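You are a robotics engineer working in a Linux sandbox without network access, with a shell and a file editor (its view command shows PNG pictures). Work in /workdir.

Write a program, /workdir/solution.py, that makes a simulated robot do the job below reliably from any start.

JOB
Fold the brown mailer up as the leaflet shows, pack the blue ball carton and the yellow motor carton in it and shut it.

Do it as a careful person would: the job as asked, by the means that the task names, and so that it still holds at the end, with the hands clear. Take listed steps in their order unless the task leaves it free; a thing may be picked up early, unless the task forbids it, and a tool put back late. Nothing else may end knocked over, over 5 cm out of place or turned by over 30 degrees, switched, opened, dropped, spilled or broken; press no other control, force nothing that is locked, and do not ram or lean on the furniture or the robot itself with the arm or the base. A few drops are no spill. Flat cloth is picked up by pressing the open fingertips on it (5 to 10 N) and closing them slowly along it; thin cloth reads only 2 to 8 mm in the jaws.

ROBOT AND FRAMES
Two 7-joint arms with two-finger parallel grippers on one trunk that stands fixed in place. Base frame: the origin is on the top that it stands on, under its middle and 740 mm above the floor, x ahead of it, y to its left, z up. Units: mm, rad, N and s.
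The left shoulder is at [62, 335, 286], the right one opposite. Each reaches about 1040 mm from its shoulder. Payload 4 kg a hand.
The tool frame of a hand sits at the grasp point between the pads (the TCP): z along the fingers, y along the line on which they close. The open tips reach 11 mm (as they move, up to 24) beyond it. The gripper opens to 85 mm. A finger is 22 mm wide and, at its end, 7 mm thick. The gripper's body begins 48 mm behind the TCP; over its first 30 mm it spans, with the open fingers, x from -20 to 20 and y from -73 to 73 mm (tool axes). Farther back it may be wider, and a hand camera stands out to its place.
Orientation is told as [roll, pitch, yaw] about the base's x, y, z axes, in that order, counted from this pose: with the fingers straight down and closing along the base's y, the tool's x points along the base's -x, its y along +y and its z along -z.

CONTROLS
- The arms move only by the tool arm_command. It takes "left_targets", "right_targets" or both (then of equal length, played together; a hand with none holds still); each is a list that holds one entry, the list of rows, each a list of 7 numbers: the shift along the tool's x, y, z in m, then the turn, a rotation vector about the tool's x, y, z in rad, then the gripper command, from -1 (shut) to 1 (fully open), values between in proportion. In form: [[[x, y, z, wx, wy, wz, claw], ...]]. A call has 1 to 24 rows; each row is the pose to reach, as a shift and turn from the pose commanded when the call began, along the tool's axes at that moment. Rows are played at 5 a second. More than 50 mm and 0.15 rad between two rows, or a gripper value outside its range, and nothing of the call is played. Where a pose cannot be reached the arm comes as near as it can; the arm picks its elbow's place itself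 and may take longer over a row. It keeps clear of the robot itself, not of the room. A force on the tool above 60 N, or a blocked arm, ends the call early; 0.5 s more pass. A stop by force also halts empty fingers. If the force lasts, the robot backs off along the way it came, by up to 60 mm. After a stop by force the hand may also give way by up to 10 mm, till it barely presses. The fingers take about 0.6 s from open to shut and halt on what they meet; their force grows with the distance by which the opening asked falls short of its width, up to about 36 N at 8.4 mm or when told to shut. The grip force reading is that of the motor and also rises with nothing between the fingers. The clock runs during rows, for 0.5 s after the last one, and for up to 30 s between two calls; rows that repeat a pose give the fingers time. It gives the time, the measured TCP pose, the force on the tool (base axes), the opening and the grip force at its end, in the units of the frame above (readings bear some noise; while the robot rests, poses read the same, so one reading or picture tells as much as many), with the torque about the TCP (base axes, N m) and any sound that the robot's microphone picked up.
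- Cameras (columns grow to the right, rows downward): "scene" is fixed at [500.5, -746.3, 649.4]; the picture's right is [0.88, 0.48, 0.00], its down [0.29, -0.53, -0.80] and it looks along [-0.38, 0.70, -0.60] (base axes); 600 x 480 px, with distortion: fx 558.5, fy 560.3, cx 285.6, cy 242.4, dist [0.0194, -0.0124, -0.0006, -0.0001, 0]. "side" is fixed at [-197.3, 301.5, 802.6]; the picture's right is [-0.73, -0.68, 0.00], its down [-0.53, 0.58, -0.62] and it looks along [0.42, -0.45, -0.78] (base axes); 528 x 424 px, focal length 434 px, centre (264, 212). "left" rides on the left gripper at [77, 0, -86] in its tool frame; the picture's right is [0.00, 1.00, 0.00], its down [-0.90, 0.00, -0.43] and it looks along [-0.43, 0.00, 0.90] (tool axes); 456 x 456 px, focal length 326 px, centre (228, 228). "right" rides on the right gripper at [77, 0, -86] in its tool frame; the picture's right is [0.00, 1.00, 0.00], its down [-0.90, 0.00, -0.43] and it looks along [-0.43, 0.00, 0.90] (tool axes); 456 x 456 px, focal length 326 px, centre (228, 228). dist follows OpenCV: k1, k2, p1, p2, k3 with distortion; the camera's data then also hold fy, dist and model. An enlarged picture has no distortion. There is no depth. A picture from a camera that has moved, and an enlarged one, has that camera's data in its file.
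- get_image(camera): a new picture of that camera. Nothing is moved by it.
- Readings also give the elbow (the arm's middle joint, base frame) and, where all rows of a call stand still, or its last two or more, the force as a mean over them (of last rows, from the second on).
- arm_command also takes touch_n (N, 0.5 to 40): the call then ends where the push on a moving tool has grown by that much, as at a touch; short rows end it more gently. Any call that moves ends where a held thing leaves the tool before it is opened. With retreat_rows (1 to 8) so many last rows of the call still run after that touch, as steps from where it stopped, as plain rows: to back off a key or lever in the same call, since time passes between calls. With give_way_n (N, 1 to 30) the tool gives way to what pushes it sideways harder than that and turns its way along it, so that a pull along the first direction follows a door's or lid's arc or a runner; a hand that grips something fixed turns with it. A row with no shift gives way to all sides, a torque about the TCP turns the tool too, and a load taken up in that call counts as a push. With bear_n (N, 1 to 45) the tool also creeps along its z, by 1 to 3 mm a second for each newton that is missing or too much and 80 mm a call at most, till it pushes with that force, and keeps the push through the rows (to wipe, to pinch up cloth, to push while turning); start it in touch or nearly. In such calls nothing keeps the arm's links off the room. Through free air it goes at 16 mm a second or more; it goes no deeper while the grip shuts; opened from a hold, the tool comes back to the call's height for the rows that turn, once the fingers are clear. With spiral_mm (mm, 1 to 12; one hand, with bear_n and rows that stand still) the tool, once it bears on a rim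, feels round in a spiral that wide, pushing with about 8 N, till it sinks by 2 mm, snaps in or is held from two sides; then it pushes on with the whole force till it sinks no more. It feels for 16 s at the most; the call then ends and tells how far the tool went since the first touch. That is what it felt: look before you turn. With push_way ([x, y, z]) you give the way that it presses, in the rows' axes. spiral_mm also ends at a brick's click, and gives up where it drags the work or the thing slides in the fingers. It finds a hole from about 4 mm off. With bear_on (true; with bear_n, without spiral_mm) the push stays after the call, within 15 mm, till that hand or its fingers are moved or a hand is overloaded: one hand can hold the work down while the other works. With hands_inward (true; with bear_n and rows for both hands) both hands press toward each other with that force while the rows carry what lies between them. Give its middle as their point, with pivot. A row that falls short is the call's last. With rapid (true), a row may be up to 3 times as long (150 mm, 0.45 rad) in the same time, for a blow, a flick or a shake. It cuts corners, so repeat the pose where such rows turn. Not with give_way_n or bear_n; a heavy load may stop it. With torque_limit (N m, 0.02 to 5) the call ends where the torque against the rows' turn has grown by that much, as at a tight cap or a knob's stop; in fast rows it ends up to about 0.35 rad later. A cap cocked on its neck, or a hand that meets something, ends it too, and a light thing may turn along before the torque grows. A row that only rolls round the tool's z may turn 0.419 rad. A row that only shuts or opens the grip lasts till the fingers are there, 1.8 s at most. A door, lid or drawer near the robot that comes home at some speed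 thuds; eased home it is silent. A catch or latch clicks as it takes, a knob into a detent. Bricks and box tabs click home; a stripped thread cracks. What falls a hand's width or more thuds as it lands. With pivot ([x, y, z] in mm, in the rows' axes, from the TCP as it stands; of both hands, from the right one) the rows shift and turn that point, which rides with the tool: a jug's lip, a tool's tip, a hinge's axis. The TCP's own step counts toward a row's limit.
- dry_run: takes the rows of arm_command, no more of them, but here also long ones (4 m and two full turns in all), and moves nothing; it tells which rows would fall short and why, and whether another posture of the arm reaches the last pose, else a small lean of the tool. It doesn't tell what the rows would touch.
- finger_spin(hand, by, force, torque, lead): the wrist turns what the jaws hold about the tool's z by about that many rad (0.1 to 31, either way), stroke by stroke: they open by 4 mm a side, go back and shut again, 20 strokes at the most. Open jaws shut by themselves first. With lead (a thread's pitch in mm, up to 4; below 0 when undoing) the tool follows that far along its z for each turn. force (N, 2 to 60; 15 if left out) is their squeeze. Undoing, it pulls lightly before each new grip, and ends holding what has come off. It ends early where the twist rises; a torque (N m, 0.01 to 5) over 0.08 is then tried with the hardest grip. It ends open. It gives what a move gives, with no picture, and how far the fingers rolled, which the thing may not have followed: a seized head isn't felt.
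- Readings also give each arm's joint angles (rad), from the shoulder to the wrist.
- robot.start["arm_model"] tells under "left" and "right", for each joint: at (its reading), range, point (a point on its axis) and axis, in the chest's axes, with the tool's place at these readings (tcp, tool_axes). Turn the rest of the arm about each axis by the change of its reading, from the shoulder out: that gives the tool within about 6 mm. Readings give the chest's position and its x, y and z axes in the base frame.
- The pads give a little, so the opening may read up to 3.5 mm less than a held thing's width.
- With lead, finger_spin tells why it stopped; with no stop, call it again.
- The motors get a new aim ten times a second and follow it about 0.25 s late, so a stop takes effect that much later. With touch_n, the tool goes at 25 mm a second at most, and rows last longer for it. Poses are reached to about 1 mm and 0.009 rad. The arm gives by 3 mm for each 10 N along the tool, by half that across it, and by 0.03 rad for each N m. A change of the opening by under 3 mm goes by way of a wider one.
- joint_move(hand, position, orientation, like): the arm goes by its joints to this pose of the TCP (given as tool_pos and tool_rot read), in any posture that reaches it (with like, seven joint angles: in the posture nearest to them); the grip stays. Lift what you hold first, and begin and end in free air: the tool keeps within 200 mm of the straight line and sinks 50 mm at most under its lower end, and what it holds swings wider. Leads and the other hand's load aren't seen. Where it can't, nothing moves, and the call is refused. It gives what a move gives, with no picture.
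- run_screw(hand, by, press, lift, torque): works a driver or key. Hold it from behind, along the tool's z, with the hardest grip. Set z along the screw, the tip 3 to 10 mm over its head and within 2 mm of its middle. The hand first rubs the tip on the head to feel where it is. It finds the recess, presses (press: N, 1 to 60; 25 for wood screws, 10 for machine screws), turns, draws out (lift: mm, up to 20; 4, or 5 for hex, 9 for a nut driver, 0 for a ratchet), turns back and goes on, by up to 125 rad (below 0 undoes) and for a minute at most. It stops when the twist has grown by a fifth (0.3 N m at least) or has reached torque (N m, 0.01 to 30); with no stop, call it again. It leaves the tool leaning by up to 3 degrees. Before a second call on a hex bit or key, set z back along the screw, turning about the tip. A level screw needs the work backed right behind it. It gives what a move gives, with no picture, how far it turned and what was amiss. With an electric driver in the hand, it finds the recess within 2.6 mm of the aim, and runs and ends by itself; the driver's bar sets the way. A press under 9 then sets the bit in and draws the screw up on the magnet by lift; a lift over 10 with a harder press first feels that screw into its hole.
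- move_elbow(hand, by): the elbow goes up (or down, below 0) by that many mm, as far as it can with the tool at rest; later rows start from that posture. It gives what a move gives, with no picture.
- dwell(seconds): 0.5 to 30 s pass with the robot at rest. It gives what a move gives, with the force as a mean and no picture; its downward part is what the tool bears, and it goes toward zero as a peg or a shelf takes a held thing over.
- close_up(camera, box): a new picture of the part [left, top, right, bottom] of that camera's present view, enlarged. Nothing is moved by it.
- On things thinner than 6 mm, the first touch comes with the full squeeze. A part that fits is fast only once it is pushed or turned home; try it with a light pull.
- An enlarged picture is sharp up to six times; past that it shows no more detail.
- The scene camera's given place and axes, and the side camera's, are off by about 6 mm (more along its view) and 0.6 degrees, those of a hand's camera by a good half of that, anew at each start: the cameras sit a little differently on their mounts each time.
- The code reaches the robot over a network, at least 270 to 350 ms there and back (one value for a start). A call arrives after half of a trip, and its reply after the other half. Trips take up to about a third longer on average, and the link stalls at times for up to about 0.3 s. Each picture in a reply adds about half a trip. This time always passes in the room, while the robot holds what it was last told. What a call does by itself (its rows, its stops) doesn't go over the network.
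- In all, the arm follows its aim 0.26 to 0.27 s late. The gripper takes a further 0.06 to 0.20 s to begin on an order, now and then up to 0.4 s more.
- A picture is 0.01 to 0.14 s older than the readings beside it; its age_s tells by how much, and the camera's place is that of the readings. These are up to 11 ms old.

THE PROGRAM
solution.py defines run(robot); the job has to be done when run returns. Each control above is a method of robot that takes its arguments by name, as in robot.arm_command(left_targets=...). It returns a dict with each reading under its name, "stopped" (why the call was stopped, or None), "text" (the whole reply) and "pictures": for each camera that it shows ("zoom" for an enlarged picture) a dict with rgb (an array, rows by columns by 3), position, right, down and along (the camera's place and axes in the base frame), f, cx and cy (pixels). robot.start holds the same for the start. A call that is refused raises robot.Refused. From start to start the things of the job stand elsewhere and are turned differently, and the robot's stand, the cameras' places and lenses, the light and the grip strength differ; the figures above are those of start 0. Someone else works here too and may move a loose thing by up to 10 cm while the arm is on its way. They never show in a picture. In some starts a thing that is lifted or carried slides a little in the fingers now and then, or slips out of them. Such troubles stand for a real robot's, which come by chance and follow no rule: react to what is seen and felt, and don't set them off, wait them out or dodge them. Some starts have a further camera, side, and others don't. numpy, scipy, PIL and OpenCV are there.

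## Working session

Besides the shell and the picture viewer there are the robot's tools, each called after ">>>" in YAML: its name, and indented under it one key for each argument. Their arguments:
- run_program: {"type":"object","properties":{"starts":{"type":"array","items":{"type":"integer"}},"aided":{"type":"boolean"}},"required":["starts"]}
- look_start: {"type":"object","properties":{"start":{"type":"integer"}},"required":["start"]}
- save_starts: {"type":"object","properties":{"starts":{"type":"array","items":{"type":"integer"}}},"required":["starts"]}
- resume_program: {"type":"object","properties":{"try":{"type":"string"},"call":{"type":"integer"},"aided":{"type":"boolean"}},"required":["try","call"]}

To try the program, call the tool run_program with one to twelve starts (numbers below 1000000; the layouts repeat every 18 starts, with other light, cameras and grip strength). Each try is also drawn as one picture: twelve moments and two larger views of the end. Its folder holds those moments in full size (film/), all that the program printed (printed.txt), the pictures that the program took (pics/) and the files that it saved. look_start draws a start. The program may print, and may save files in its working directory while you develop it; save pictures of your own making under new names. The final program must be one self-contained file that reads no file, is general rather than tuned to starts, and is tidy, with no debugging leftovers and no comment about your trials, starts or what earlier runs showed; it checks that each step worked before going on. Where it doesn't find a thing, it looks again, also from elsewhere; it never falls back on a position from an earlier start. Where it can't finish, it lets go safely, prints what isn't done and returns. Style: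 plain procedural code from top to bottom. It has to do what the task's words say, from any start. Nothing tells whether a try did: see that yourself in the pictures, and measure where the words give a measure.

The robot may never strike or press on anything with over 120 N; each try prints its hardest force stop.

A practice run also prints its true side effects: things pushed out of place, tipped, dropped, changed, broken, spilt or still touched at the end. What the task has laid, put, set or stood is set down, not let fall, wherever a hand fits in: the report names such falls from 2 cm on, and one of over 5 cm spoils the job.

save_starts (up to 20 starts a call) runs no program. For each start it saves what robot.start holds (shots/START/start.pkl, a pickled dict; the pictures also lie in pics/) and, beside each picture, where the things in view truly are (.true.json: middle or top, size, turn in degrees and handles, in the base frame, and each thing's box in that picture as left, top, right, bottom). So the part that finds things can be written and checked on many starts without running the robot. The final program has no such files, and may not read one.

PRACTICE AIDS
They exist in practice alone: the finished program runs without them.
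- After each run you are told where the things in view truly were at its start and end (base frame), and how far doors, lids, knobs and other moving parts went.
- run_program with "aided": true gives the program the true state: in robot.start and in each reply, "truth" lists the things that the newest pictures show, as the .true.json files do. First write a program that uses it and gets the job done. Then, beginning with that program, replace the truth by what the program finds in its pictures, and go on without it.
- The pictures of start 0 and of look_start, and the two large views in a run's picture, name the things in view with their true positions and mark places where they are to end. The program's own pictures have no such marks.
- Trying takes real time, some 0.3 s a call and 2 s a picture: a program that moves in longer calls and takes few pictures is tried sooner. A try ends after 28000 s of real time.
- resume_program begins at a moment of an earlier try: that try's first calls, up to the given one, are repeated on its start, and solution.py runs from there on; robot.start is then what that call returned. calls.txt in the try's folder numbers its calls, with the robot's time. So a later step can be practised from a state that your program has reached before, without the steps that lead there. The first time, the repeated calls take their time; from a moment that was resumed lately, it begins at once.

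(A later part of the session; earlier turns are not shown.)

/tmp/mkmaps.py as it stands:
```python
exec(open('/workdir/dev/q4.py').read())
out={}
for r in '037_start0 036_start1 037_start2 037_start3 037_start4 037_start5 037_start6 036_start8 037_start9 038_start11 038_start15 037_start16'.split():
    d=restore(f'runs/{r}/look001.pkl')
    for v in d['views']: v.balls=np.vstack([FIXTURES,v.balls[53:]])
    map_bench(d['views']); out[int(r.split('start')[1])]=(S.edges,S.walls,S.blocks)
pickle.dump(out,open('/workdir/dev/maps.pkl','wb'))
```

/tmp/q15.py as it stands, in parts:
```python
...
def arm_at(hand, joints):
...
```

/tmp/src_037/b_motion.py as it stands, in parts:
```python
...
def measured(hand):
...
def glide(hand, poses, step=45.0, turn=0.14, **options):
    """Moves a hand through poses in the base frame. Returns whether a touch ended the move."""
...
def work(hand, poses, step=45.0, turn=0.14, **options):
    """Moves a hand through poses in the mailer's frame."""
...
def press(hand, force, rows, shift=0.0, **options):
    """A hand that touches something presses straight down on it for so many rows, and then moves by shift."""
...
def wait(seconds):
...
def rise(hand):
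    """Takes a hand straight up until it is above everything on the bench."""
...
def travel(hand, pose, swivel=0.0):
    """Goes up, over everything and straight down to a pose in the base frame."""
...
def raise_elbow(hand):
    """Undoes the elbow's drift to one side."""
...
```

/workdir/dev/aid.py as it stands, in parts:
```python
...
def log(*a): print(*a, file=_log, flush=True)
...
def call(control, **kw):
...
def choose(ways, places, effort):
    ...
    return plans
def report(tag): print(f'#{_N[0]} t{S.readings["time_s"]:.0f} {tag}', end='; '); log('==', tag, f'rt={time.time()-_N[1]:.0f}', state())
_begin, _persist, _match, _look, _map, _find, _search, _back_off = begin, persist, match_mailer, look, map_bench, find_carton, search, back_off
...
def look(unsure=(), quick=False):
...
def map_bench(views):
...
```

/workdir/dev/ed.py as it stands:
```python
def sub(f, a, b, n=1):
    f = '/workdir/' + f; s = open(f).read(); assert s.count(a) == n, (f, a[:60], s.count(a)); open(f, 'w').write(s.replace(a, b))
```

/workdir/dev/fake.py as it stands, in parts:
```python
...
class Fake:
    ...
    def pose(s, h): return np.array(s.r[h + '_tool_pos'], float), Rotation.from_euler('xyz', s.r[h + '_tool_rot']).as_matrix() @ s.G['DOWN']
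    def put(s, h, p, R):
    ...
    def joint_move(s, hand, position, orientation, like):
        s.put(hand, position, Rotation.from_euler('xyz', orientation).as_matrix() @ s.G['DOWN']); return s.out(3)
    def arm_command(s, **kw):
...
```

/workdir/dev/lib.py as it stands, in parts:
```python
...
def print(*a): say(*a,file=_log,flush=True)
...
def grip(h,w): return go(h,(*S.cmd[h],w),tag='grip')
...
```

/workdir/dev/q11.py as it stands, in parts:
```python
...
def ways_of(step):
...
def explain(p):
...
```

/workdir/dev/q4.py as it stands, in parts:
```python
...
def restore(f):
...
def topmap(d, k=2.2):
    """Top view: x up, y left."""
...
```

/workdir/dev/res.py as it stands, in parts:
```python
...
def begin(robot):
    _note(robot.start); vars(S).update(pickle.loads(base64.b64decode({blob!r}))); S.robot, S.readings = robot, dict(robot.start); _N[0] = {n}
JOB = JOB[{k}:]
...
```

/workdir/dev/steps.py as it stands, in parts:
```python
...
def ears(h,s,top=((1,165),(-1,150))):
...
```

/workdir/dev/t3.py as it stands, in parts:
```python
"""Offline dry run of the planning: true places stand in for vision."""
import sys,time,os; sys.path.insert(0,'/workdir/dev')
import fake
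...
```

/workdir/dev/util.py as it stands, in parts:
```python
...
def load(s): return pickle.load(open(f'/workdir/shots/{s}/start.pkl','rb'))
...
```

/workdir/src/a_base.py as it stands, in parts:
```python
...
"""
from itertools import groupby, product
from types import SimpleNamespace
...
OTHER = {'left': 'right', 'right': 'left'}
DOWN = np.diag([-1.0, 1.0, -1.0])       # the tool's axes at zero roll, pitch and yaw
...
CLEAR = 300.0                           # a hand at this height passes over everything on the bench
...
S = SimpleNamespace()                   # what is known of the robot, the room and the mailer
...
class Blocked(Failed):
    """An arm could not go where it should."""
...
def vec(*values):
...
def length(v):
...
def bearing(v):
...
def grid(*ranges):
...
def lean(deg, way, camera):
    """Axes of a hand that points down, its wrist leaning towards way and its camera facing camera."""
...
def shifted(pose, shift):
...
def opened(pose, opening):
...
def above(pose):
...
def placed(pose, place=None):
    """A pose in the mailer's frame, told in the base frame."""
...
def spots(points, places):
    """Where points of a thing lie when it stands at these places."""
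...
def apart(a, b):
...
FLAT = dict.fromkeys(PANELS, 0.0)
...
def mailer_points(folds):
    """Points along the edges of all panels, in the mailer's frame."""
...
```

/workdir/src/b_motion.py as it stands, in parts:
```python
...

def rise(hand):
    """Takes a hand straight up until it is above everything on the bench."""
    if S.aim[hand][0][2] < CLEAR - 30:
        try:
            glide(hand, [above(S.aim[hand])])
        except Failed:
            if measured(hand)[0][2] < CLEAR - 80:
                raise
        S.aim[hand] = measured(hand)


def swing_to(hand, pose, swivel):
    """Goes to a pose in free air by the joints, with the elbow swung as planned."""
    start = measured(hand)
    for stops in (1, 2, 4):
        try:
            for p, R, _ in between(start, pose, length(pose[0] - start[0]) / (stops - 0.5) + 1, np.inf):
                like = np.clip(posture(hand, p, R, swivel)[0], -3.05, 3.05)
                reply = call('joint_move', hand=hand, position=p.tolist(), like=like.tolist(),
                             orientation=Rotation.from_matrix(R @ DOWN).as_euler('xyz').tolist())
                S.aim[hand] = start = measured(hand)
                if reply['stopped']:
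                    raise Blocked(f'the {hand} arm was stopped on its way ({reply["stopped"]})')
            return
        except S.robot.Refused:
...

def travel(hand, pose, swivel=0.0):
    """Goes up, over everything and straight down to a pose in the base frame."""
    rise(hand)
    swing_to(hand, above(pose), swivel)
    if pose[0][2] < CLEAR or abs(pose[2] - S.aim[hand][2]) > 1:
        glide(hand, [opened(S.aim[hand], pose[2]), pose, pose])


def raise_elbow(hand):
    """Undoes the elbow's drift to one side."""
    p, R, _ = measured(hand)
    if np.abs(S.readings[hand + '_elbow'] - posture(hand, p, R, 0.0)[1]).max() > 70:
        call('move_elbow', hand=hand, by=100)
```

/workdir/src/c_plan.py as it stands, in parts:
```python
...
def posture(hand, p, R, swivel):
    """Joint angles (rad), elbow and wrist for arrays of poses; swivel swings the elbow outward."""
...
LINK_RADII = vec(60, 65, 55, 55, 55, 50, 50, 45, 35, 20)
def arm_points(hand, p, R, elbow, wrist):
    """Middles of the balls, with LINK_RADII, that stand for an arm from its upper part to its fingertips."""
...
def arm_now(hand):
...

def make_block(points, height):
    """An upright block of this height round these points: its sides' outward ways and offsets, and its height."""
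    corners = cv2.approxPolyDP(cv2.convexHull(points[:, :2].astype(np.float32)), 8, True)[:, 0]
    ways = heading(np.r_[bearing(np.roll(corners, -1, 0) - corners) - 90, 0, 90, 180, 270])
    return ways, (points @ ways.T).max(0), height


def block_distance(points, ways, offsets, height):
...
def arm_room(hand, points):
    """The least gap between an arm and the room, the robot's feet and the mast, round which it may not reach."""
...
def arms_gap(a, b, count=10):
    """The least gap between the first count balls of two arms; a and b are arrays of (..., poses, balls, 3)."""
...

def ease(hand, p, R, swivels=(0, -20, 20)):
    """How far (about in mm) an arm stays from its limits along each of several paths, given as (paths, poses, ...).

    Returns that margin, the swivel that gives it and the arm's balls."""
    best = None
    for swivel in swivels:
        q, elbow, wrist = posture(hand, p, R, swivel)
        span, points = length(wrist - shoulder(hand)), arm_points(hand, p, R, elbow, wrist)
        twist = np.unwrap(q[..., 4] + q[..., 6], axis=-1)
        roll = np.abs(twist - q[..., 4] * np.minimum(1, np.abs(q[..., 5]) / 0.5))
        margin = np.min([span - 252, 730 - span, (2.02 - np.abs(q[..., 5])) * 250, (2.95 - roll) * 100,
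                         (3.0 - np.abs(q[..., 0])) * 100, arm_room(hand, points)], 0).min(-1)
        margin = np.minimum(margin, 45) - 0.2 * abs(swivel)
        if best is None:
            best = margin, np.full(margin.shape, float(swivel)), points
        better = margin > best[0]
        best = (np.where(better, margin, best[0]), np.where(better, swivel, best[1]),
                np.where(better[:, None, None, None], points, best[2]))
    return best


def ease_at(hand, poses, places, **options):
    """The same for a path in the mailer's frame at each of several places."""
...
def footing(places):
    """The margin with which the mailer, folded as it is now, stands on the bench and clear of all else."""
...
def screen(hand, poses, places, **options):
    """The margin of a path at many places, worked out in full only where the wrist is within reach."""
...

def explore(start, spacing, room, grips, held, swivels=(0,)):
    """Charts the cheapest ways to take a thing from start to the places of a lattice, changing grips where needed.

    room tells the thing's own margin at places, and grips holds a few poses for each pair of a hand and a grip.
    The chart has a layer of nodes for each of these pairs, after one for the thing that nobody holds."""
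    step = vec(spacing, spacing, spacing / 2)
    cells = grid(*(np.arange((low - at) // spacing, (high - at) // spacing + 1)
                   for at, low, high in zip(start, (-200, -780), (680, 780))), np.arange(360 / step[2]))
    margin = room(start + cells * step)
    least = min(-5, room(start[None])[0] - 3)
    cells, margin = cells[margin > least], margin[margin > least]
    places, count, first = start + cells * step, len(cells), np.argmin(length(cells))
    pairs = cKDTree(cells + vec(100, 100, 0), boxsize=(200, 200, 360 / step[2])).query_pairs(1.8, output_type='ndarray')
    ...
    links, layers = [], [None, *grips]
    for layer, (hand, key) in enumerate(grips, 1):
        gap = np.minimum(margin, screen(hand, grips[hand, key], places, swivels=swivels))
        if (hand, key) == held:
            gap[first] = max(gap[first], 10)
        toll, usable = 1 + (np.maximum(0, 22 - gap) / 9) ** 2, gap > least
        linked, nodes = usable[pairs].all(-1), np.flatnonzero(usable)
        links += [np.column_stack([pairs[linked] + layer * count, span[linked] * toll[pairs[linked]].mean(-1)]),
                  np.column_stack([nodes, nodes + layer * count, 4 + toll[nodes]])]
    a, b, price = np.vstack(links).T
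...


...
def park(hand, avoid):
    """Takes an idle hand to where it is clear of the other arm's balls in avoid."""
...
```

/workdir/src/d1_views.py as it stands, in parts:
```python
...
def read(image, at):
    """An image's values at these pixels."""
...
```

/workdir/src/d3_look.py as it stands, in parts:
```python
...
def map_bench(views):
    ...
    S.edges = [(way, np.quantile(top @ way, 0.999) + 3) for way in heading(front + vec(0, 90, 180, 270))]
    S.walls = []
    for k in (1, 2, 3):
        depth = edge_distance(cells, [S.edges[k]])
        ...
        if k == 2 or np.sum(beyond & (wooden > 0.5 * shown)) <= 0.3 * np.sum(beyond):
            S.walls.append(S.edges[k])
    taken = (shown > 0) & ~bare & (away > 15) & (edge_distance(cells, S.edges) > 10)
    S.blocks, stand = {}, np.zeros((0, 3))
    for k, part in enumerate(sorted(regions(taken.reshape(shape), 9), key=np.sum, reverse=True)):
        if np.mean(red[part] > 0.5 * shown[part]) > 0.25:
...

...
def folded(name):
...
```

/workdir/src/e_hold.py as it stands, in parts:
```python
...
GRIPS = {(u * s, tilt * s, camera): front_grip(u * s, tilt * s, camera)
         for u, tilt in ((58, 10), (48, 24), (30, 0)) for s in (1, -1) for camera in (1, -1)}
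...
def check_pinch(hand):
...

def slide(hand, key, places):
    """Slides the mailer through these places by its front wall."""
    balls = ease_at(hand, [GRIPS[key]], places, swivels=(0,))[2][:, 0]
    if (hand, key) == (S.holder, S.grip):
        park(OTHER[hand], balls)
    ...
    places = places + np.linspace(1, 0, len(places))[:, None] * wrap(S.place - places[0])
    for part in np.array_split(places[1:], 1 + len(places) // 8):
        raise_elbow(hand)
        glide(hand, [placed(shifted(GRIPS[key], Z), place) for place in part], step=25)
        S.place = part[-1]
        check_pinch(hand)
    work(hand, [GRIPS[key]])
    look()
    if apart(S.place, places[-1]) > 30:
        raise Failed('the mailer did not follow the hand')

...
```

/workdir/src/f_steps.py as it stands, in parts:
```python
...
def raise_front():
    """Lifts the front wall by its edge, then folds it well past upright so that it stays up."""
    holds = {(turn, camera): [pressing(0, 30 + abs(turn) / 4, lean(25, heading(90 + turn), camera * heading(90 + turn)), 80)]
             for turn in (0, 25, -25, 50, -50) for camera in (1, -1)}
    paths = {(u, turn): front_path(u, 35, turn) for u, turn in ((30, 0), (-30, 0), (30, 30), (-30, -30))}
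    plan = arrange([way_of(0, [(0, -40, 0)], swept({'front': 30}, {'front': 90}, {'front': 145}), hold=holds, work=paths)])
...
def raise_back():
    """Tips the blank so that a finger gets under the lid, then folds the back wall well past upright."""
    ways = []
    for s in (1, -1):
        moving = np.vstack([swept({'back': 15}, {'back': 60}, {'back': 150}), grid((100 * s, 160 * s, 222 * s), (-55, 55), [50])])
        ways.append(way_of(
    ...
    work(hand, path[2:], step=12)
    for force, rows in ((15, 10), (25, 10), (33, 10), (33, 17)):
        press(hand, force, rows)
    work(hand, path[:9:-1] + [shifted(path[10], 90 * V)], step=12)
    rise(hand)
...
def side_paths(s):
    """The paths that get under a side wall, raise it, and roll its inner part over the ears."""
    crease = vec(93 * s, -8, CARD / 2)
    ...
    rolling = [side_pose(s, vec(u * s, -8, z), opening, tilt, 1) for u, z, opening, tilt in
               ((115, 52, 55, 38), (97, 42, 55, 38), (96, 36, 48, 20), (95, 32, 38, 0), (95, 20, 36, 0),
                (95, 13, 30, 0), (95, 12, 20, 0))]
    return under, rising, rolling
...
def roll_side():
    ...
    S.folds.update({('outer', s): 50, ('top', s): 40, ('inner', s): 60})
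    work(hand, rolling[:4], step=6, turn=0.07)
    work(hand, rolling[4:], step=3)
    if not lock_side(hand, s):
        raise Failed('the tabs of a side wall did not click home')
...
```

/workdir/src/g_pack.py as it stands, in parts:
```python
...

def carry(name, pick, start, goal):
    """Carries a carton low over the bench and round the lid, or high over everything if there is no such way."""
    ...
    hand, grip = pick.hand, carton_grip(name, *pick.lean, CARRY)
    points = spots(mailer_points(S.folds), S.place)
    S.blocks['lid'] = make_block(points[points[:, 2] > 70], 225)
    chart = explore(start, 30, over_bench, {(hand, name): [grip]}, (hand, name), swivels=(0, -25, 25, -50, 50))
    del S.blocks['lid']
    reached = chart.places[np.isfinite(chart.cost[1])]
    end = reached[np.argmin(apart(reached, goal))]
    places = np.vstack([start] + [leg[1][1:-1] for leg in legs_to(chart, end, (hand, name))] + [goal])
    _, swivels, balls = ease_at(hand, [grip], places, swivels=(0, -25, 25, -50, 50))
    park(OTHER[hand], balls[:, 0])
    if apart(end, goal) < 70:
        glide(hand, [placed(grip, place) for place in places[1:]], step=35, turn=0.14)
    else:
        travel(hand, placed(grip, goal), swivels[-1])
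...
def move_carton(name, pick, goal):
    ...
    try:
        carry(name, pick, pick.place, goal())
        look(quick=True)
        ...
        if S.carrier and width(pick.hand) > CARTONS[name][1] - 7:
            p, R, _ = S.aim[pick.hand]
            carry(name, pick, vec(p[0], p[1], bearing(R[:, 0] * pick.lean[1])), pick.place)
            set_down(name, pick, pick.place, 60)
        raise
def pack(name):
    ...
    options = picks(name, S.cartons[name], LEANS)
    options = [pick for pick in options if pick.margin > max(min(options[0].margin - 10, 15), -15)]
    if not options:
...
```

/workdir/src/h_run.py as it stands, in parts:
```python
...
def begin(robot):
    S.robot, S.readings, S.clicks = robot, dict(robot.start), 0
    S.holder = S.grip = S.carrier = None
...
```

```bash
cd /workdir; rm -rf /tmp/src_039; cp -r src /tmp/src_039; cat > /tmp/p7.py <<'EOF'
import sys; sys.path.insert(0,'/workdir/dev')
from ed import sub
s=open('/workdir/src/b_motion.py').read()
a=s.index('def rise(hand):'); b=s.index('def travel(')
s=s[:a]+'''def rise(hand):
    """Takes a hand straight up until it is above everything on the bench, or as far as that way is free."""
    if S.aim[hand][0][2] < CLEAR - 30:
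        with suppress(Blocked):
            glide(hand, [above(S.aim[hand])])
        S.aim[hand] = measured(hand)


def swing_to(hand, pose, swivel):
    """Goes to a pose in free air by the joints, with the elbow swung as planned."""
    goal = np.clip(posture(hand, pose[0], pose[1], swivel)[0], -3.05, 3.05)
    for tries in range(3):
        with suppress(S.robot.Refused):
            for p, R, like in detours(hand, goal)[tries] + [(pose[0], pose[1], goal)]:
                reply = call('joint_move', hand=hand, position=p.tolist(), like=like.tolist(),
                             orientation=Rotation.from_matrix(R @ DOWN).as_euler('xyz').tolist())
                S.aim[hand] = measured(hand)
                if reply['stopped']:
                    raise Blocked(f'the {hand} arm was stopped on its way ({reply["stopped"]})')
            return
    glide(hand, [opened(pose, S.aim[hand][2])])


'''+s[b:]
a=s.index('def raise_elbow(hand):')
s=s[:a]+'''def lead(hand, poses, step):
    """Moves a hand that holds something through many poses, and undoes the elbow's drift to one side on the way."""
    for first in range(0, len(poses), 3):
        glide(hand, poses[first:first + 3], step)
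        p, R, _ = measured(hand)
        if length(S.readings[hand + '_elbow'] - posture(hand, p, R, 0.0)[1]) > 75:
            call('move_elbow', hand=hand, by=100)
'''
open('/workdir/src/b_motion.py','w').write(s)
sub('src/a_base.py','from itertools import','from contextlib import suppress\nfrom itertools import')
sub('src/c_plan.py','''def make_block(points, height):''','''def arm_at(hand, joints):
    """The tool's places and axes and the arm's balls for an array of joint angles (rad)."""
    model, R, t, points = S.model[hand], np.eye(3), vec(*S.readings['chest position']), []
    for angle, at, point, axis in zip(joints.T, model['at'], model['point'], model['axis']):
        points.append(R @ point + t)
        R = R @ Rotation.from_rotvec(np.outer(angle - at, axis)).as_matrix()
        t = points[-1] - R @ point
    p, R = R @ model['tcp'] + t, R @ np.transpose(model['tool_axes'])
    return p, R, arm_points(hand, p, R, points[3], points[5])


def make_block(points, height):''')
sub('src/c_plan.py','''def ease(hand, p, R, swivels''','''def detours(hand, goal):
    """The stops on the three clearest ways by the joints to a posture. The straight way has none."""
    start, (low, high) = vec(*S.readings[hand + '_joint angles']), np.transpose(S.model[hand]['range'])
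    scatter = np.random.default_rng(0).normal(size=(300, 7)) * np.linspace(0, 0.8, 300)[:, None]
    stops = np.clip((start + goal) / 2 + scatter, low + 0.03, high - 0.03)
    paths = np.vstack([np.linspace(start, stops, 8, endpoint=False), np.linspace(stops, goal, 9)])
    p, R, balls = (part.reshape(17, 300, *part.shape[1:]) for part in arm_at(hand, paths.reshape(-1, 7)))
    mailer = spots(mailer_points(S.folds), S.place)
    room = np.min([arm_room(hand, balls), arms_gap(balls[:, :, None], arm_now(OTHER[hand])[None]) - 15,
                   (block_distance(balls, *make_block(mailer, mailer[:, 2].max())) - LINK_RADII).min(-1),
                   p[..., 2] - p[[0, -1], 0, 2].min() + 60], 0)
    toll = 1 + (np.maximum(0, 15 - room) / 7) ** 2
    cost = ((toll[1:] + toll[:-1]) / 2 * np.abs(np.diff(paths, axis=0)).max(-1)).sum(0) + 0.7 * scatter.any(-1)
    return [[(p[8, k], R[8, k], stops[k])] if k else [] for k in np.argsort(cost)[:3]]


def ease(hand, p, R, swivels''')
sub('src/c_plan.py','''def explore(start, spacing, room, grips, held, swivels=(0,)):''','''def explore(start, spacing, room, grips, held):''')
sub('src/c_plan.py','''        gap = np.minimum(margin, screen(hand, grips[hand, key], places, swivels=swivels))
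        if (hand, key) == held:
            gap[first] = max(gap[first], 10)
        toll, usable = 1 + (np.maximum(0, 22 - gap) / 9) ** 2, gap > least
        linked, nodes = usable[pairs].all(-1), np.flatnonzero(usable)
''','''        gap = screen(hand, grips[hand, key], places, swivels=(0,))
        if (hand, key) == held:
            gap[first] = max(gap[first], 10)
        toll, usable = 1 + (np.maximum(0, 22 - np.minimum(gap, margin)) / 9) ** 2, gap > -5
        twist = posture(hand, *placed(grips[hand, key][-1], places)[:2], 0.0)[0][:, 4::2].sum(-1)
        linked, nodes = usable[pairs].all(-1) & (np.ptp(twist[pairs], axis=-1) < 2), np.flatnonzero(usable)
''')
sub('src/c_plan.py','''    least = min(-5, room(start[None])[0] - 3)
    cells, margin = cells[margin > least], margin[margin > least]
''','''    free = margin > min(-5, room(start[None])[0] - 3)
    cells, margin = cells[free], margin[free]
''')
sub('src/e_hold.py','''    balls = ease_at(hand, [GRIPS[key]], places, swivels=(0,))[2][:, 0]
''','''    balls = np.vstack(ease_at(hand, [above(GRIPS[key]), GRIPS[key]], places, swivels=(0,))[2])
''')
sub('src/e_hold.py','''    for part in np.array_split(places[1:], 1 + len(places) // 8):
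        raise_elbow(hand)
        glide(hand, [placed(shifted(GRIPS[key], Z), place) for place in part], step=25)
        S.place = part[-1]
        check_pinch(hand)
    work(hand, [GRIPS[key]])
    look()
''','''    try:
        lead(hand, [placed(shifted(GRIPS[key], Z), place) for place in places[1:]] + [placed(GRIPS[key], places[-1])], 25)
    finally:
        S.place = place_in(hand, GRIPS[key])
    check_pinch(hand)
    look()
''')
sub('src/e_hold.py','''def slide(hand, key, places):''','''def place_in(hand, grip):
    """The place of a thing that a hand holds with this grip."""
    p, R, _ = S.aim[hand]
    M = R @ grip[1].T
    return vec(*(p - M @ grip[0])[:2], bearing(M[:, 0]))


def slide(hand, key, places):''')
# packing
sub('src/g_pack.py','''(hand, name), swivels=(0, -25, 25, -50, 50))
    del''','''(hand, name))
    del''')
sub('src/g_pack.py','''    _, swivels, balls = ease_at(hand, [grip], places, swivels=(0, -25, 25, -50, 50))
    park(OTHER[hand], balls[:, 0])
    if apart(end, goal) < 70:
        glide(hand, [placed(grip, place) for place in places[1:]], step=35, turn=0.14)
''','''    _, swivels, balls = ease_at(hand, [above(grip), grip], places)
    park(OTHER[hand], np.vstack(balls))
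    if apart(end, goal) < 70:
        lead(hand, [placed(grip, place) for place in places[1:]], 35)
''')
sub('src/g_pack.py','''def carry(name, pick, start, goal):''','''def carry(name, pick, goal):''')
sub('src/g_pack.py','''    points = spots(mailer_points(S.folds), S.place)
    S.blocks['lid']''','''    start, points = place_in(hand, grip), spots(mailer_points(S.folds), S.place)
    S.blocks['lid']''')
sub('src/g_pack.py','''        carry(name, pick, pick.place, goal())''','''        carry(name, pick, goal())''')
sub('src/g_pack.py','''            p, R, _ = S.aim[pick.hand]
            carry(name, pick, vec(p[0], p[1], bearing(R[:, 0] * pick.lean[1])), pick.place)
''','''            carry(name, pick, pick.place)
''')
sub('src/g_pack.py','''max(min(options[0].margin - 10, 15), -15)]''','''max(min(options[0].margin - 8, 25), -15)]''')
sub('src/h_run.py','''    S.robot, S.readings, S.clicks = robot, dict(robot.start), 0''','''    S.robot, S.readings, S.model, S.clicks = robot, dict(robot.start), robot.start['arm_model'], 0''')
# steps
sub('src/f_steps.py','''so that it stays up."""
    holds =''','''so that it stays up."""
    if folded('front'):
        return
    holds =''')
sub('src/f_steps.py','''then folds the back wall well past upright."""
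    ways = []''','''then folds the back wall well past upright."""
    if folded('back'):
        return
    ways = []''')
sub('src/f_steps.py','''    for force, rows in ((15, 10), (25, 10), (33, 10), (33, 17)):
        press(hand, force, rows)
''','''    press(hand, 15, 10)
    depth = S.aim[hand][0][2] - 5.3
    for force in (25, 33, 33, 33, 38, 38, 42, 42):
        if S.aim[hand][0][2] > depth:
            press(hand, force, 7)
    wait(2)
''')
sub('src/f_steps.py','''               ((115, 52, 55, 38), (97, 42, 55, 38), (96, 36, 48, 20), (95, 32, 38, 0), (95, 20, 36, 0),
                (95, 13, 30, 0), (95, 12, 20, 0))]''','''               ((115, 52, 55, 38), (97, 44, 55, 38), (97, 54, 28, 34), (96, 46, 20, 22), (96, 38, 34, 14),
                (95, 30, 38, 0), (95, 20, 36, 0), (95, 13, 30, 0), (95, 12, 20, 0))]''')
sub('src/f_steps.py','''    work(hand, rolling[:4], step=6, turn=0.07)
    work(hand, rolling[4:], step=3)
''','''    work(hand, rolling[:2], step=6)
    work(hand, rolling[2:4], step=2.5, turn=0.05)
    work(hand, rolling[4:6], step=4, turn=0.06)
    work(hand, rolling[6:], step=3)
''')
sub('src/f_steps.py','''    """The paths that get under a side wall, raise it, and roll its inner part over the ears."""''','''    """The paths that get under a side wall, raise it, crease its top down on the ears and roll the rest over them."""''')
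# neighbour table
sub('src/d3_look.py','''    S.walls = []
''','''    S.walls, S.blocks, stand = [], {}, np.zeros((0, 3))
''')
sub('src/d3_look.py','''            S.walls.append(S.edges[k])
''','''            S.walls.append(S.edges[k])
        else:
            S.blocks['things on the next table', k] = -S.edges[k][0][None], vec(-S.edges[k][1] - 160), 100.0
''')
sub('src/d3_look.py','''    S.blocks, stand = {}, np.zeros((0, 3))
    for k, part''','''    for k, part''')
sub('dev/res.py',"_N[0] = {n}","_N[0] = {n}; S.model = {model!r}")
sub('dev/res.py',"blob =","import pickle; model = pickle.load(open('/workdir/shots/0/start.pkl', 'rb'))['arm_model']\nblob =")
sub('dev/aid.py','''def report(tag)''','''_detours = detours
def detours(hand, goal):
    r = _detours(hand, goal)
    if r[0]: log('  detour', hand, vec(*S.readings[hand + '_joint angles']), r[0][0][2], goal, r[0][0][0].round())
    return r
def report(tag)''')
sub('dev/fake.py',"        s.put(hand, position, Rotation.from_euler('xyz', orientation).as_matrix() @ s.G['DOWN']); return s.out(3)","        s.put(hand, position, Rotation.from_euler('xyz', orientation).as_matrix() @ s.G['DOWN']); s.r[hand + '_joint angles'] = like; return s.out(3)")
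EOF
python /tmp/p7.py && python /tmp/mkmaps.py && sh dev/build.sh dev/aid.py; export OMP_NUM_THREADS=1 OPENBLAS_NUM_THREADS=1; (timeout 500 python dev/t3.py 11 13 > /tmp/o3.txt 2>&1 &) ; timeout 500 python dev/t3.py 15 12 0 > /tmp/o4.txt 2>&1; sleep 5; cat /tmp/o3.txt /tmp/o4.txt; grep -c detour /tmp/t3_1[15]/log.txt;  grep -c joint /tmp/t3_1[15]/log.txt
```

```text
11 survey [30 @-63,-169,-93]raise_f [-6 @-81,-187,159]raise_b [33 @-51,-187,-171]fold_ea [16 @-69,-241,-135]fold_ea [34 @291,-331,120]roll_si [31]roll_si [28]pack [29]pack [36 @291,-241,105]fold_wi [34 @111,-151,45]fold_wi [36 @201,-181,-180]shut_li The mailer is folded, packed and shut.
    921 31
13 survey [35 @215,-145,42]raise_f [37 @305,-55,-168]raise_b [41 @305,-55,147]fold_ea [45 @275,-85,-48]fold_ea [30 @275,-85,-63]roll_si [35 @245,-115,162]roll_si [45]pack [45]pack [23]fold_wi [45 @245,-115,57]fold_wi [30 @245,-145,-138]shut_li The mailer is folded, packed and shut.
    804 17
15 survey [32 @-59,-208,-92]raise_f [35 @301,134,-11]raise_b [36 @241,134,19]fold_ea [37 @-29,134,-176]fold_ea [45 @301,254,49]roll_si [38 @301,314,64]roll_si [39 @301,314,49]pack [45 @301,284,34]pack [35 @301,254,79]fold_wi [41 @331,314,109]fold_wi [36 @331,254,109]shut_li The mailer is folded, packed and shut.
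    1023 39
12 survey [32]raise_f [38 @313,-412,129]raise_b [45 @283,-382,99]fold_ea [32 @193,-82,-21]fold_ea [38 @223,-172,174]roll_si [38 @313,-262,84]roll_si [45]pack [35]pack [41]fold_wi [41 @313,-262,69]fold_wi [39 @223,-472,-6]shut_li The mailer is folded, packed and shut.
    800 19
0 survey [45]raise_f [39 @319,-313,153]raise_b [36 @289,-313,123]fold_ea [41 @199,-163,-27]fold_ea [37 @319,-163,-72]roll_si [35 @319,-343,-72]roll_si [37 @319,-403,-12]pack [45]pack [36 @319,-313,63]fold_wi [41 @319,-313,78]fold_wi [34 @229,-463,3]shut_li The mailer is folded, packed and shut.
    851 24
/tmp/t3_11/log.txt:11
/tmp/t3_15/log.txt:13
/tmp/t3_11/log.txt:93
/tmp/t3_15/log.txt:145
```

```bash
cd /workdir; cat > /tmp/q16.py <<'EOF'
exec(open('/workdir/dev/q11.py').read())
d=restore('runs/039_start29/look001.pkl'); map_bench(d['views']); S.shunned=[]; S.folds=dict(FLAT); S.folds['front']=82
im,px=topmap(d,1.5)
S.place=vec(-63,-169,-93); S.holder=S.grip=None
ways=ways_of(raise_back)
key=[k for k in S.blocks if isinstance(k,tuple)][0]; w,o,h=S.blocks[key]
places=grid(range(-110,680,15),range(-700,500,15),range(-180,180,8))
for extra in (0,15,30,300):
    S.blocks[key]=(w,o-extra,h)
    pl=places[footing(places)>8]
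    for name,sel in (('left',pl[:,1]>100),('mid',(np.abs(pl[:,1])<=260)&(pl[:,0]<50)),('right',(pl[:,1]<100)&(pl[:,0]>=50))):
        p=choose(ways,pl[sel],np.zeros(sel.sum())); print(extra,name,explain(p))
        if extra==0:
            for q in spots(mailer_points(S.folds),p.place): cv2.circle(im,px(q),1,(0,255,255),-1)
cv2.imwrite('/tmp/a.png',im[:,:,::-1])
EOF
python /tmp/q16.py
```

```text
0 left [ 250.  455. -180.] s1 m4 sup32 mov6 work:r0=4 hold:l(-48, -24, -1)=34 hold_side:l(30, 0)=8
0 mid [-80. 185.  20.] s-1 m-8 sup44 mov-8 work:l25=22 hold:r(30, 0, 1)=21 hold_side:r(30, 0)=10
0 right [130.  80. 108.] s1 m-32 sup218 mov-10 work:l25=-32 hold:r(-48, -24, -1)=41 hold_side:r(30, 0)=45
15 left [ 250.  455. -180.] s1 m4 sup32 mov6 work:r0=4 hold:l(-48, -24, -1)=34 hold_side:l(30, 0)=8
15 mid [-80. 185.  20.] s-1 m-8 sup44 mov-8 work:l25=22 hold:r(30, 0, 1)=21 hold_side:r(30, 0)=10
15 right [130.  80. 108.] s1 m-32 sup218 mov-10 work:l25=-32 hold:r(-48, -24, -1)=41 hold_side:r(30, 0)=45
30 left [ 250.  455. -180.] s1 m4 sup32 mov6 work:r0=4 hold:l(-48, -24, -1)=34 hold_side:l(30, 0)=8
30 mid [-80. 185.  20.] s-1 m-8 sup44 mov-8 work:l25=22 hold:r(30, 0, 1)=21 hold_side:r(30, 0)=10
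30 right [130.  80. 108.] s1 m-32 sup218 mov-10 work:l25=-32 hold:r(-48, -24, -1)=41 hold_side:r(30, 0)=45
300 left [310. 380.  36.] s1 m31 sup71 mov43 work:l25=32 hold:r(-48, -24, 1)=36 hold_side:r(30, 90)=31
300 mid [-80. 185.  20.] s-1 m-8 sup44 mov-8 work:l25=22 hold:r(30, 0, 1)=21 hold_side:r(30, 0)=10
300 right [130.  80. 108.] s1 m-32 sup218 mov-10 work:l25=-32 hold:r(-48, -24, -1)=41 hold_side:r(30, 0)=45
```

View /tmp/a.png

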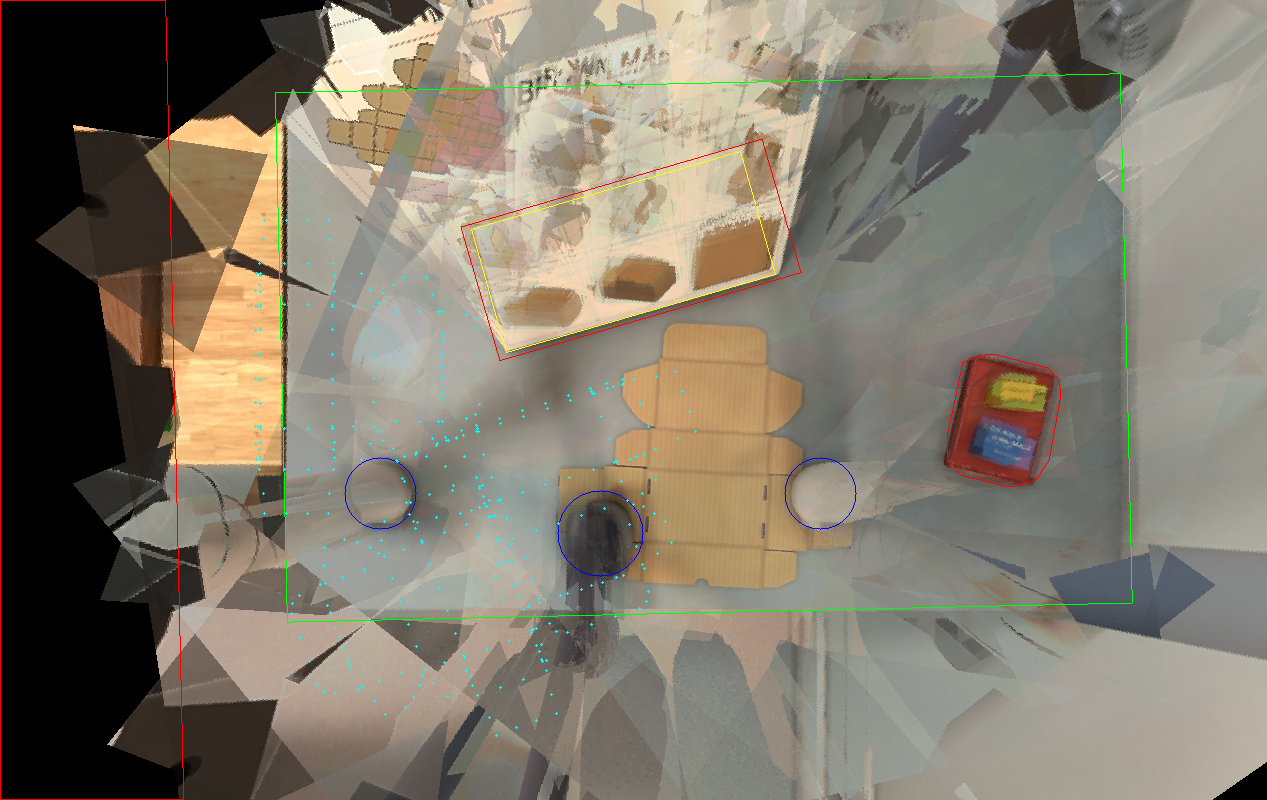

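```bash
cd /workdir; python - <<'EOF'
import sys; sys.path.insert(0,'/workdir/dev')
from ed import sub
sub('src/d3_look.py',"vec(-S.edges[k][1] - 160), 100.0","vec(-S.edges[k][1] - 172), 12.0")
EOF
python /tmp/mkmaps.py && sh dev/build.sh dev/aid.py; export OMP_NUM_THREADS=1 OPENBLAS_NUM_THREADS=1; (timeout 500 python dev/t3.py 11 > /tmp/o3.txt 2>&1 &) ; timeout 500 python dev/t3.py 15 > /tmp/o4.txt 2>&1; sleep 8; cat /tmp/o3.txt /tmp/o4.txt; grep -A1 detour /tmp/t3_11/log.txt | cut -c1-200 | head -30
python dev/res.py 039_start28 159 5; echo "JOB = JOB[:2]" >> dev/resume.py; sh dev/build.sh dev/aid.py dev/resume.py
```

```text
11 survey [30 @-63,-169,-93]raise_f [6 @279,335,24]raise_b [35 @219,245,39]fold_ea [32 @279,-295,129]fold_ea [27]roll_si [41 @279,-325,114]roll_si [38]pack [24]pack [45 @279,-235,99]fold_wi [41 @39,-175,24]fold_wi [31 @219,-175,174]shut_li The mailer is folded, packed and shut.
    922 28
15 survey [32 @-59,-208,-92]raise_f [35 @301,134,-11]raise_b [36 @241,134,19]fold_ea [37 @-29,134,-176]fold_ea [45 @301,254,49]roll_si [38 @301,314,64]roll_si [39 @301,314,49]pack [45 @301,284,34]pack [40 @301,254,79]fold_wi [41 @331,314,109]fold_wi [36 @331,254,109]shut_li The mailer is folded, packed and shut.
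    1023 41
  detour right [-1.5  0.1  0.1  1.8 -0.   1.2 -1.6] [ 0.8 -2.   0.5  2.  -0.7  0.9  0.4] [ 2.5 -0.  -0.   1.7 -0.   1.5  2.6] [ -58. -553.  657.]
#14 0/27 joint survey>pan>swing_to r tip[395 -74 666] F[-0.6  0.1 -0.8] w85.2 q[ 0.8 -2.   0.5  2.  -0.7  0.9  0.4]  @38,-157,-93  
--
  detour right [2.6 0.1 0.  1.9 0.2 1.6 0.4] [ 0.7 -1.  -0.   1.4 -0.9  2.   1.4] [-0.8  0.3 -0.   1.4  0.   1.4 -0. ] [-182. -232.  602.]
#43 3/94 joint park>travel>swing_to r tip[  51 -121  587] F[0. 0. 0.] w30.000000000000004 q[ 0.7 -1.  -0.   1.4 -0.9  2.   1.4]  @38,-157,-93  
--
  detour right [-0.8  0.3 -0.   1.4  0.   1.4 -0. ] [ 1.  -0.9  0.6  1.5 -1.4  1.9  1.2] [ 2.5  0.1 -0.   1.8 -0.   1.3  0.6] [ -89. -350.  809.]
#49 3/111 joint enter>approach>swing_to r tip[165 -33 811] F[0. 0. 0.] w30.000000000000004 q[ 1.  -0.9  0.6  1.5 -1.4  1.9  1.2]  @38,-157,-93  
--
  detour right [ 2.2 -0.1 -0.   2.  -0.   1.3  0.4] [ 0.4 -1.1 -0.   1.5 -1.   2.   1.4] [-0.8  0.3 -0.   1.4  0.   1.4 -0. ] [-209. -188.  589.]
#72 13/179 joint park>travel>swing_to r tip[ -99 -160  576] F[0. 0. 0.] w30.000000000000004 q[ 0.4 -1.1 -0.   1.5 -1.   2.   1.4]  @38,-157,-93  
--
  detour left [-0.3  0.5 -0.   1.5 -0.3  1.8 -0.4] [ 0.4  0.1 -0.5  0.8  0.6  2.   1.8] [ 0.9  0.6 -0.5  1.1  0.4  1.3  2.6] [411. 190. 621.]
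#157 17/397 joint take_hold>approach>swing_to l tip[ 291 -418  600] F[0. 0. 0.] w2.8 q[ 0.4  0.1 -0.5  0.8  0.6  2.   1.8]  @38,-157,-93  
--
  detour right [ 1.8 -0.2 -0.   2.1 -0.   1.3 -1.4] [ 1.1 -0.8  0.1  1.9  0.1  1.2 -0.6] [ 0.5 -0.2 -0.   1.3  0.   0.7 -0. ] [ 233. -198.  500.]
#322 28/803 joint park>travel>swing_to r tip[181 -94 485] F[0. 0. 0.] w50.0 q[ 1.1 -0.8  0.1  1.9  0.1  1.2 -0.6]  @38,-157,-93  
```

>>> resume_program:
  try: "039_start28"
  call: 159
  aided: true

```text
start 28: the program ran to its end; ended at 540 s after 74 calls; force stops 0; side effects: none; picture: runs/040_start28/film.png
truly, at the start (base frame, mm): brown mailer middle [275.0, 163.0, 2.0], turned 73.0 degrees; blue ball carton middle [192.0, 583.0, 13.0], turned 113.0 degrees; brown mailer inside top [271.0, 164.0, 3.0], turned 73.0 degrees; yellow motor carton middle [125.0, 547.0, 14.0], turned 123.0 degrees; brown mailer left front ear middle [320.0, 30.0, 2.0], turned to -0.0 degrees (shut 90.0, open 0.0); brown mailer front wall middle [355.0, 138.0, 2.0], turned to -0.0 degrees (shut 90.0, open 0.0); brown mailer left outer wall middle [238.0, 45.0, 2.0], turned to 0.0 degrees (shut 90.0, open 0.0); brown mailer left wall top middle [228.0, 12.0, 2.0], turned to -0.0 degrees (shut 90.0, open 0.0); brown mailer left inner wall middle [218.0, -19.0, 2.0], turned to -0.0 degrees (shut 90.0, open 0.0); brown mailer left back ear middle [162.0, 79.0, 2.0], turned to 0.0 degrees (shut 90.0, open 0.0); brown mailer right front ear middle [388.0, 247.0, 2.0], turned to -0.0 degrees (shut 90.0, open 0.0); brown mailer back wall middle [194.0, 188.0, 2.0], turned to -0.0 degrees (shut 90.0, open 0.0); order tray middle [158.0, 565.0, 5.0], turned 118.0 degrees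; brown mailer right outer wall middle [312.0, 281.0, 2.0], turned to 0.0 degrees (shut 90.0, open 0.0); brown mailer right wall top middle [322.0, 314.0, 2.0], turned to -0.0 degrees (shut 90.0, open 0.0); brown mailer left lid wing middle [84.0, 113.0, 2.0], turned to 0.0 degrees (shut 90.0, open 0.0)
truly, at the end (base frame, mm): brown mailer middle [373.0, 186.0, 2.0], turned 88.0 degrees; blue ball carton middle [192.0, 583.0, 13.0], turned 113.0 degrees; brown mailer inside top [369.0, 186.0, 3.0], turned 88.0 degrees; yellow motor carton middle [125.0, 547.0, 14.0], turned 123.0 degrees; brown mailer right lid wing middle [315.0, 292.0, 115.0], turned to 0.1 degrees (shut 90.0, open 0.0); brown mailer tuck flap middle [306.0, 188.0, 194.0], turned to 1.1 degrees (shut 90.0, open 0.0); brown mailer right wall top middle [377.0, 276.0, 62.0], turned to 94.2 degrees (shut 90.0, open 0.0); brown mailer lid middle [311.0, 188.0, 115.0], turned to 0.1 degrees (shut 90.0, open 0.0); brown mailer left lid wing middle [307.0, 84.0, 115.0], turned to 0.5 degrees (shut 90.0, open 0.0); brown mailer right outer wall middle [377.0, 279.0, 32.0], turned to 89.5 degrees (shut 90.0, open 0.0); brown mailer right inner wall middle [377.0, 272.0, 32.0], turned to 85.1 degrees (shut 90.0, open 0.0); brown mailer left wall top middle [370.0, 96.0, 63.0], turned to 86.4 degrees (shut 90.0, open 0.0); brown mailer left outer wall middle [370.0, 92.0, 32.0], turned to 89.5 degrees (shut 90.0, open 0.0); brown mailer back wall middle [317.0, 188.0, 32.0], turned to 85.6 degrees (shut 90.0, open 0.0); brown mailer left inner wall middle [370.0, 99.0, 33.0], turned to 92.9 degrees (shut 90.0, open 0.0); brown mailer left back ear middle [338.0, 97.0, 32.0], turned to 89.4 degrees (shut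 90.0, open 0.0)
truly, parts that move: brown mailer left front ear turns from 90 (shut) to 0 (open) degrees: -0 at the start, -11.9 to 140.5 on the way, 89.5 at the end; brown mailer front wall turns from 90 (shut) to 0 (open) degrees: -0 at the start, -0 to 140.6 on the way, 89.9 at the end; brown mailer left outer wall turns from 90 (shut) to 0 (open) degrees: 0 at the start, -0.2 to 90.4 on the way, 89.5 at the end; brown mailer left wall top turns from 90 (shut) to 0 (open) degrees: -0 at the start, -0 to 90.8 on the way, 86.4 at the end; brown mailer left inner wall turns from 90 (shut) to 0 (open) degrees: -0 at the start, -0 to 108.4 on the way, 92.9 at the end; brown mailer left back ear turns from 90 (shut) to 0 (open) degrees: 0 at the start, -26.7 to 147 on the way, 89.4 at the end; brown mailer right front ear turns from 90 (shut) to 0 (open) degrees: -0 at the start, -11.9 to 146.6 on the way, 89.5 at the end; brown mailer back wall turns from 90 (shut) to 0 (open) degrees: -0 at the start, -0.3 to 147.7 on the way, 85.6 at the end
#193 t450 roll_side; #228 t526 roll_side; The mailer is folded, packed and shut.
```

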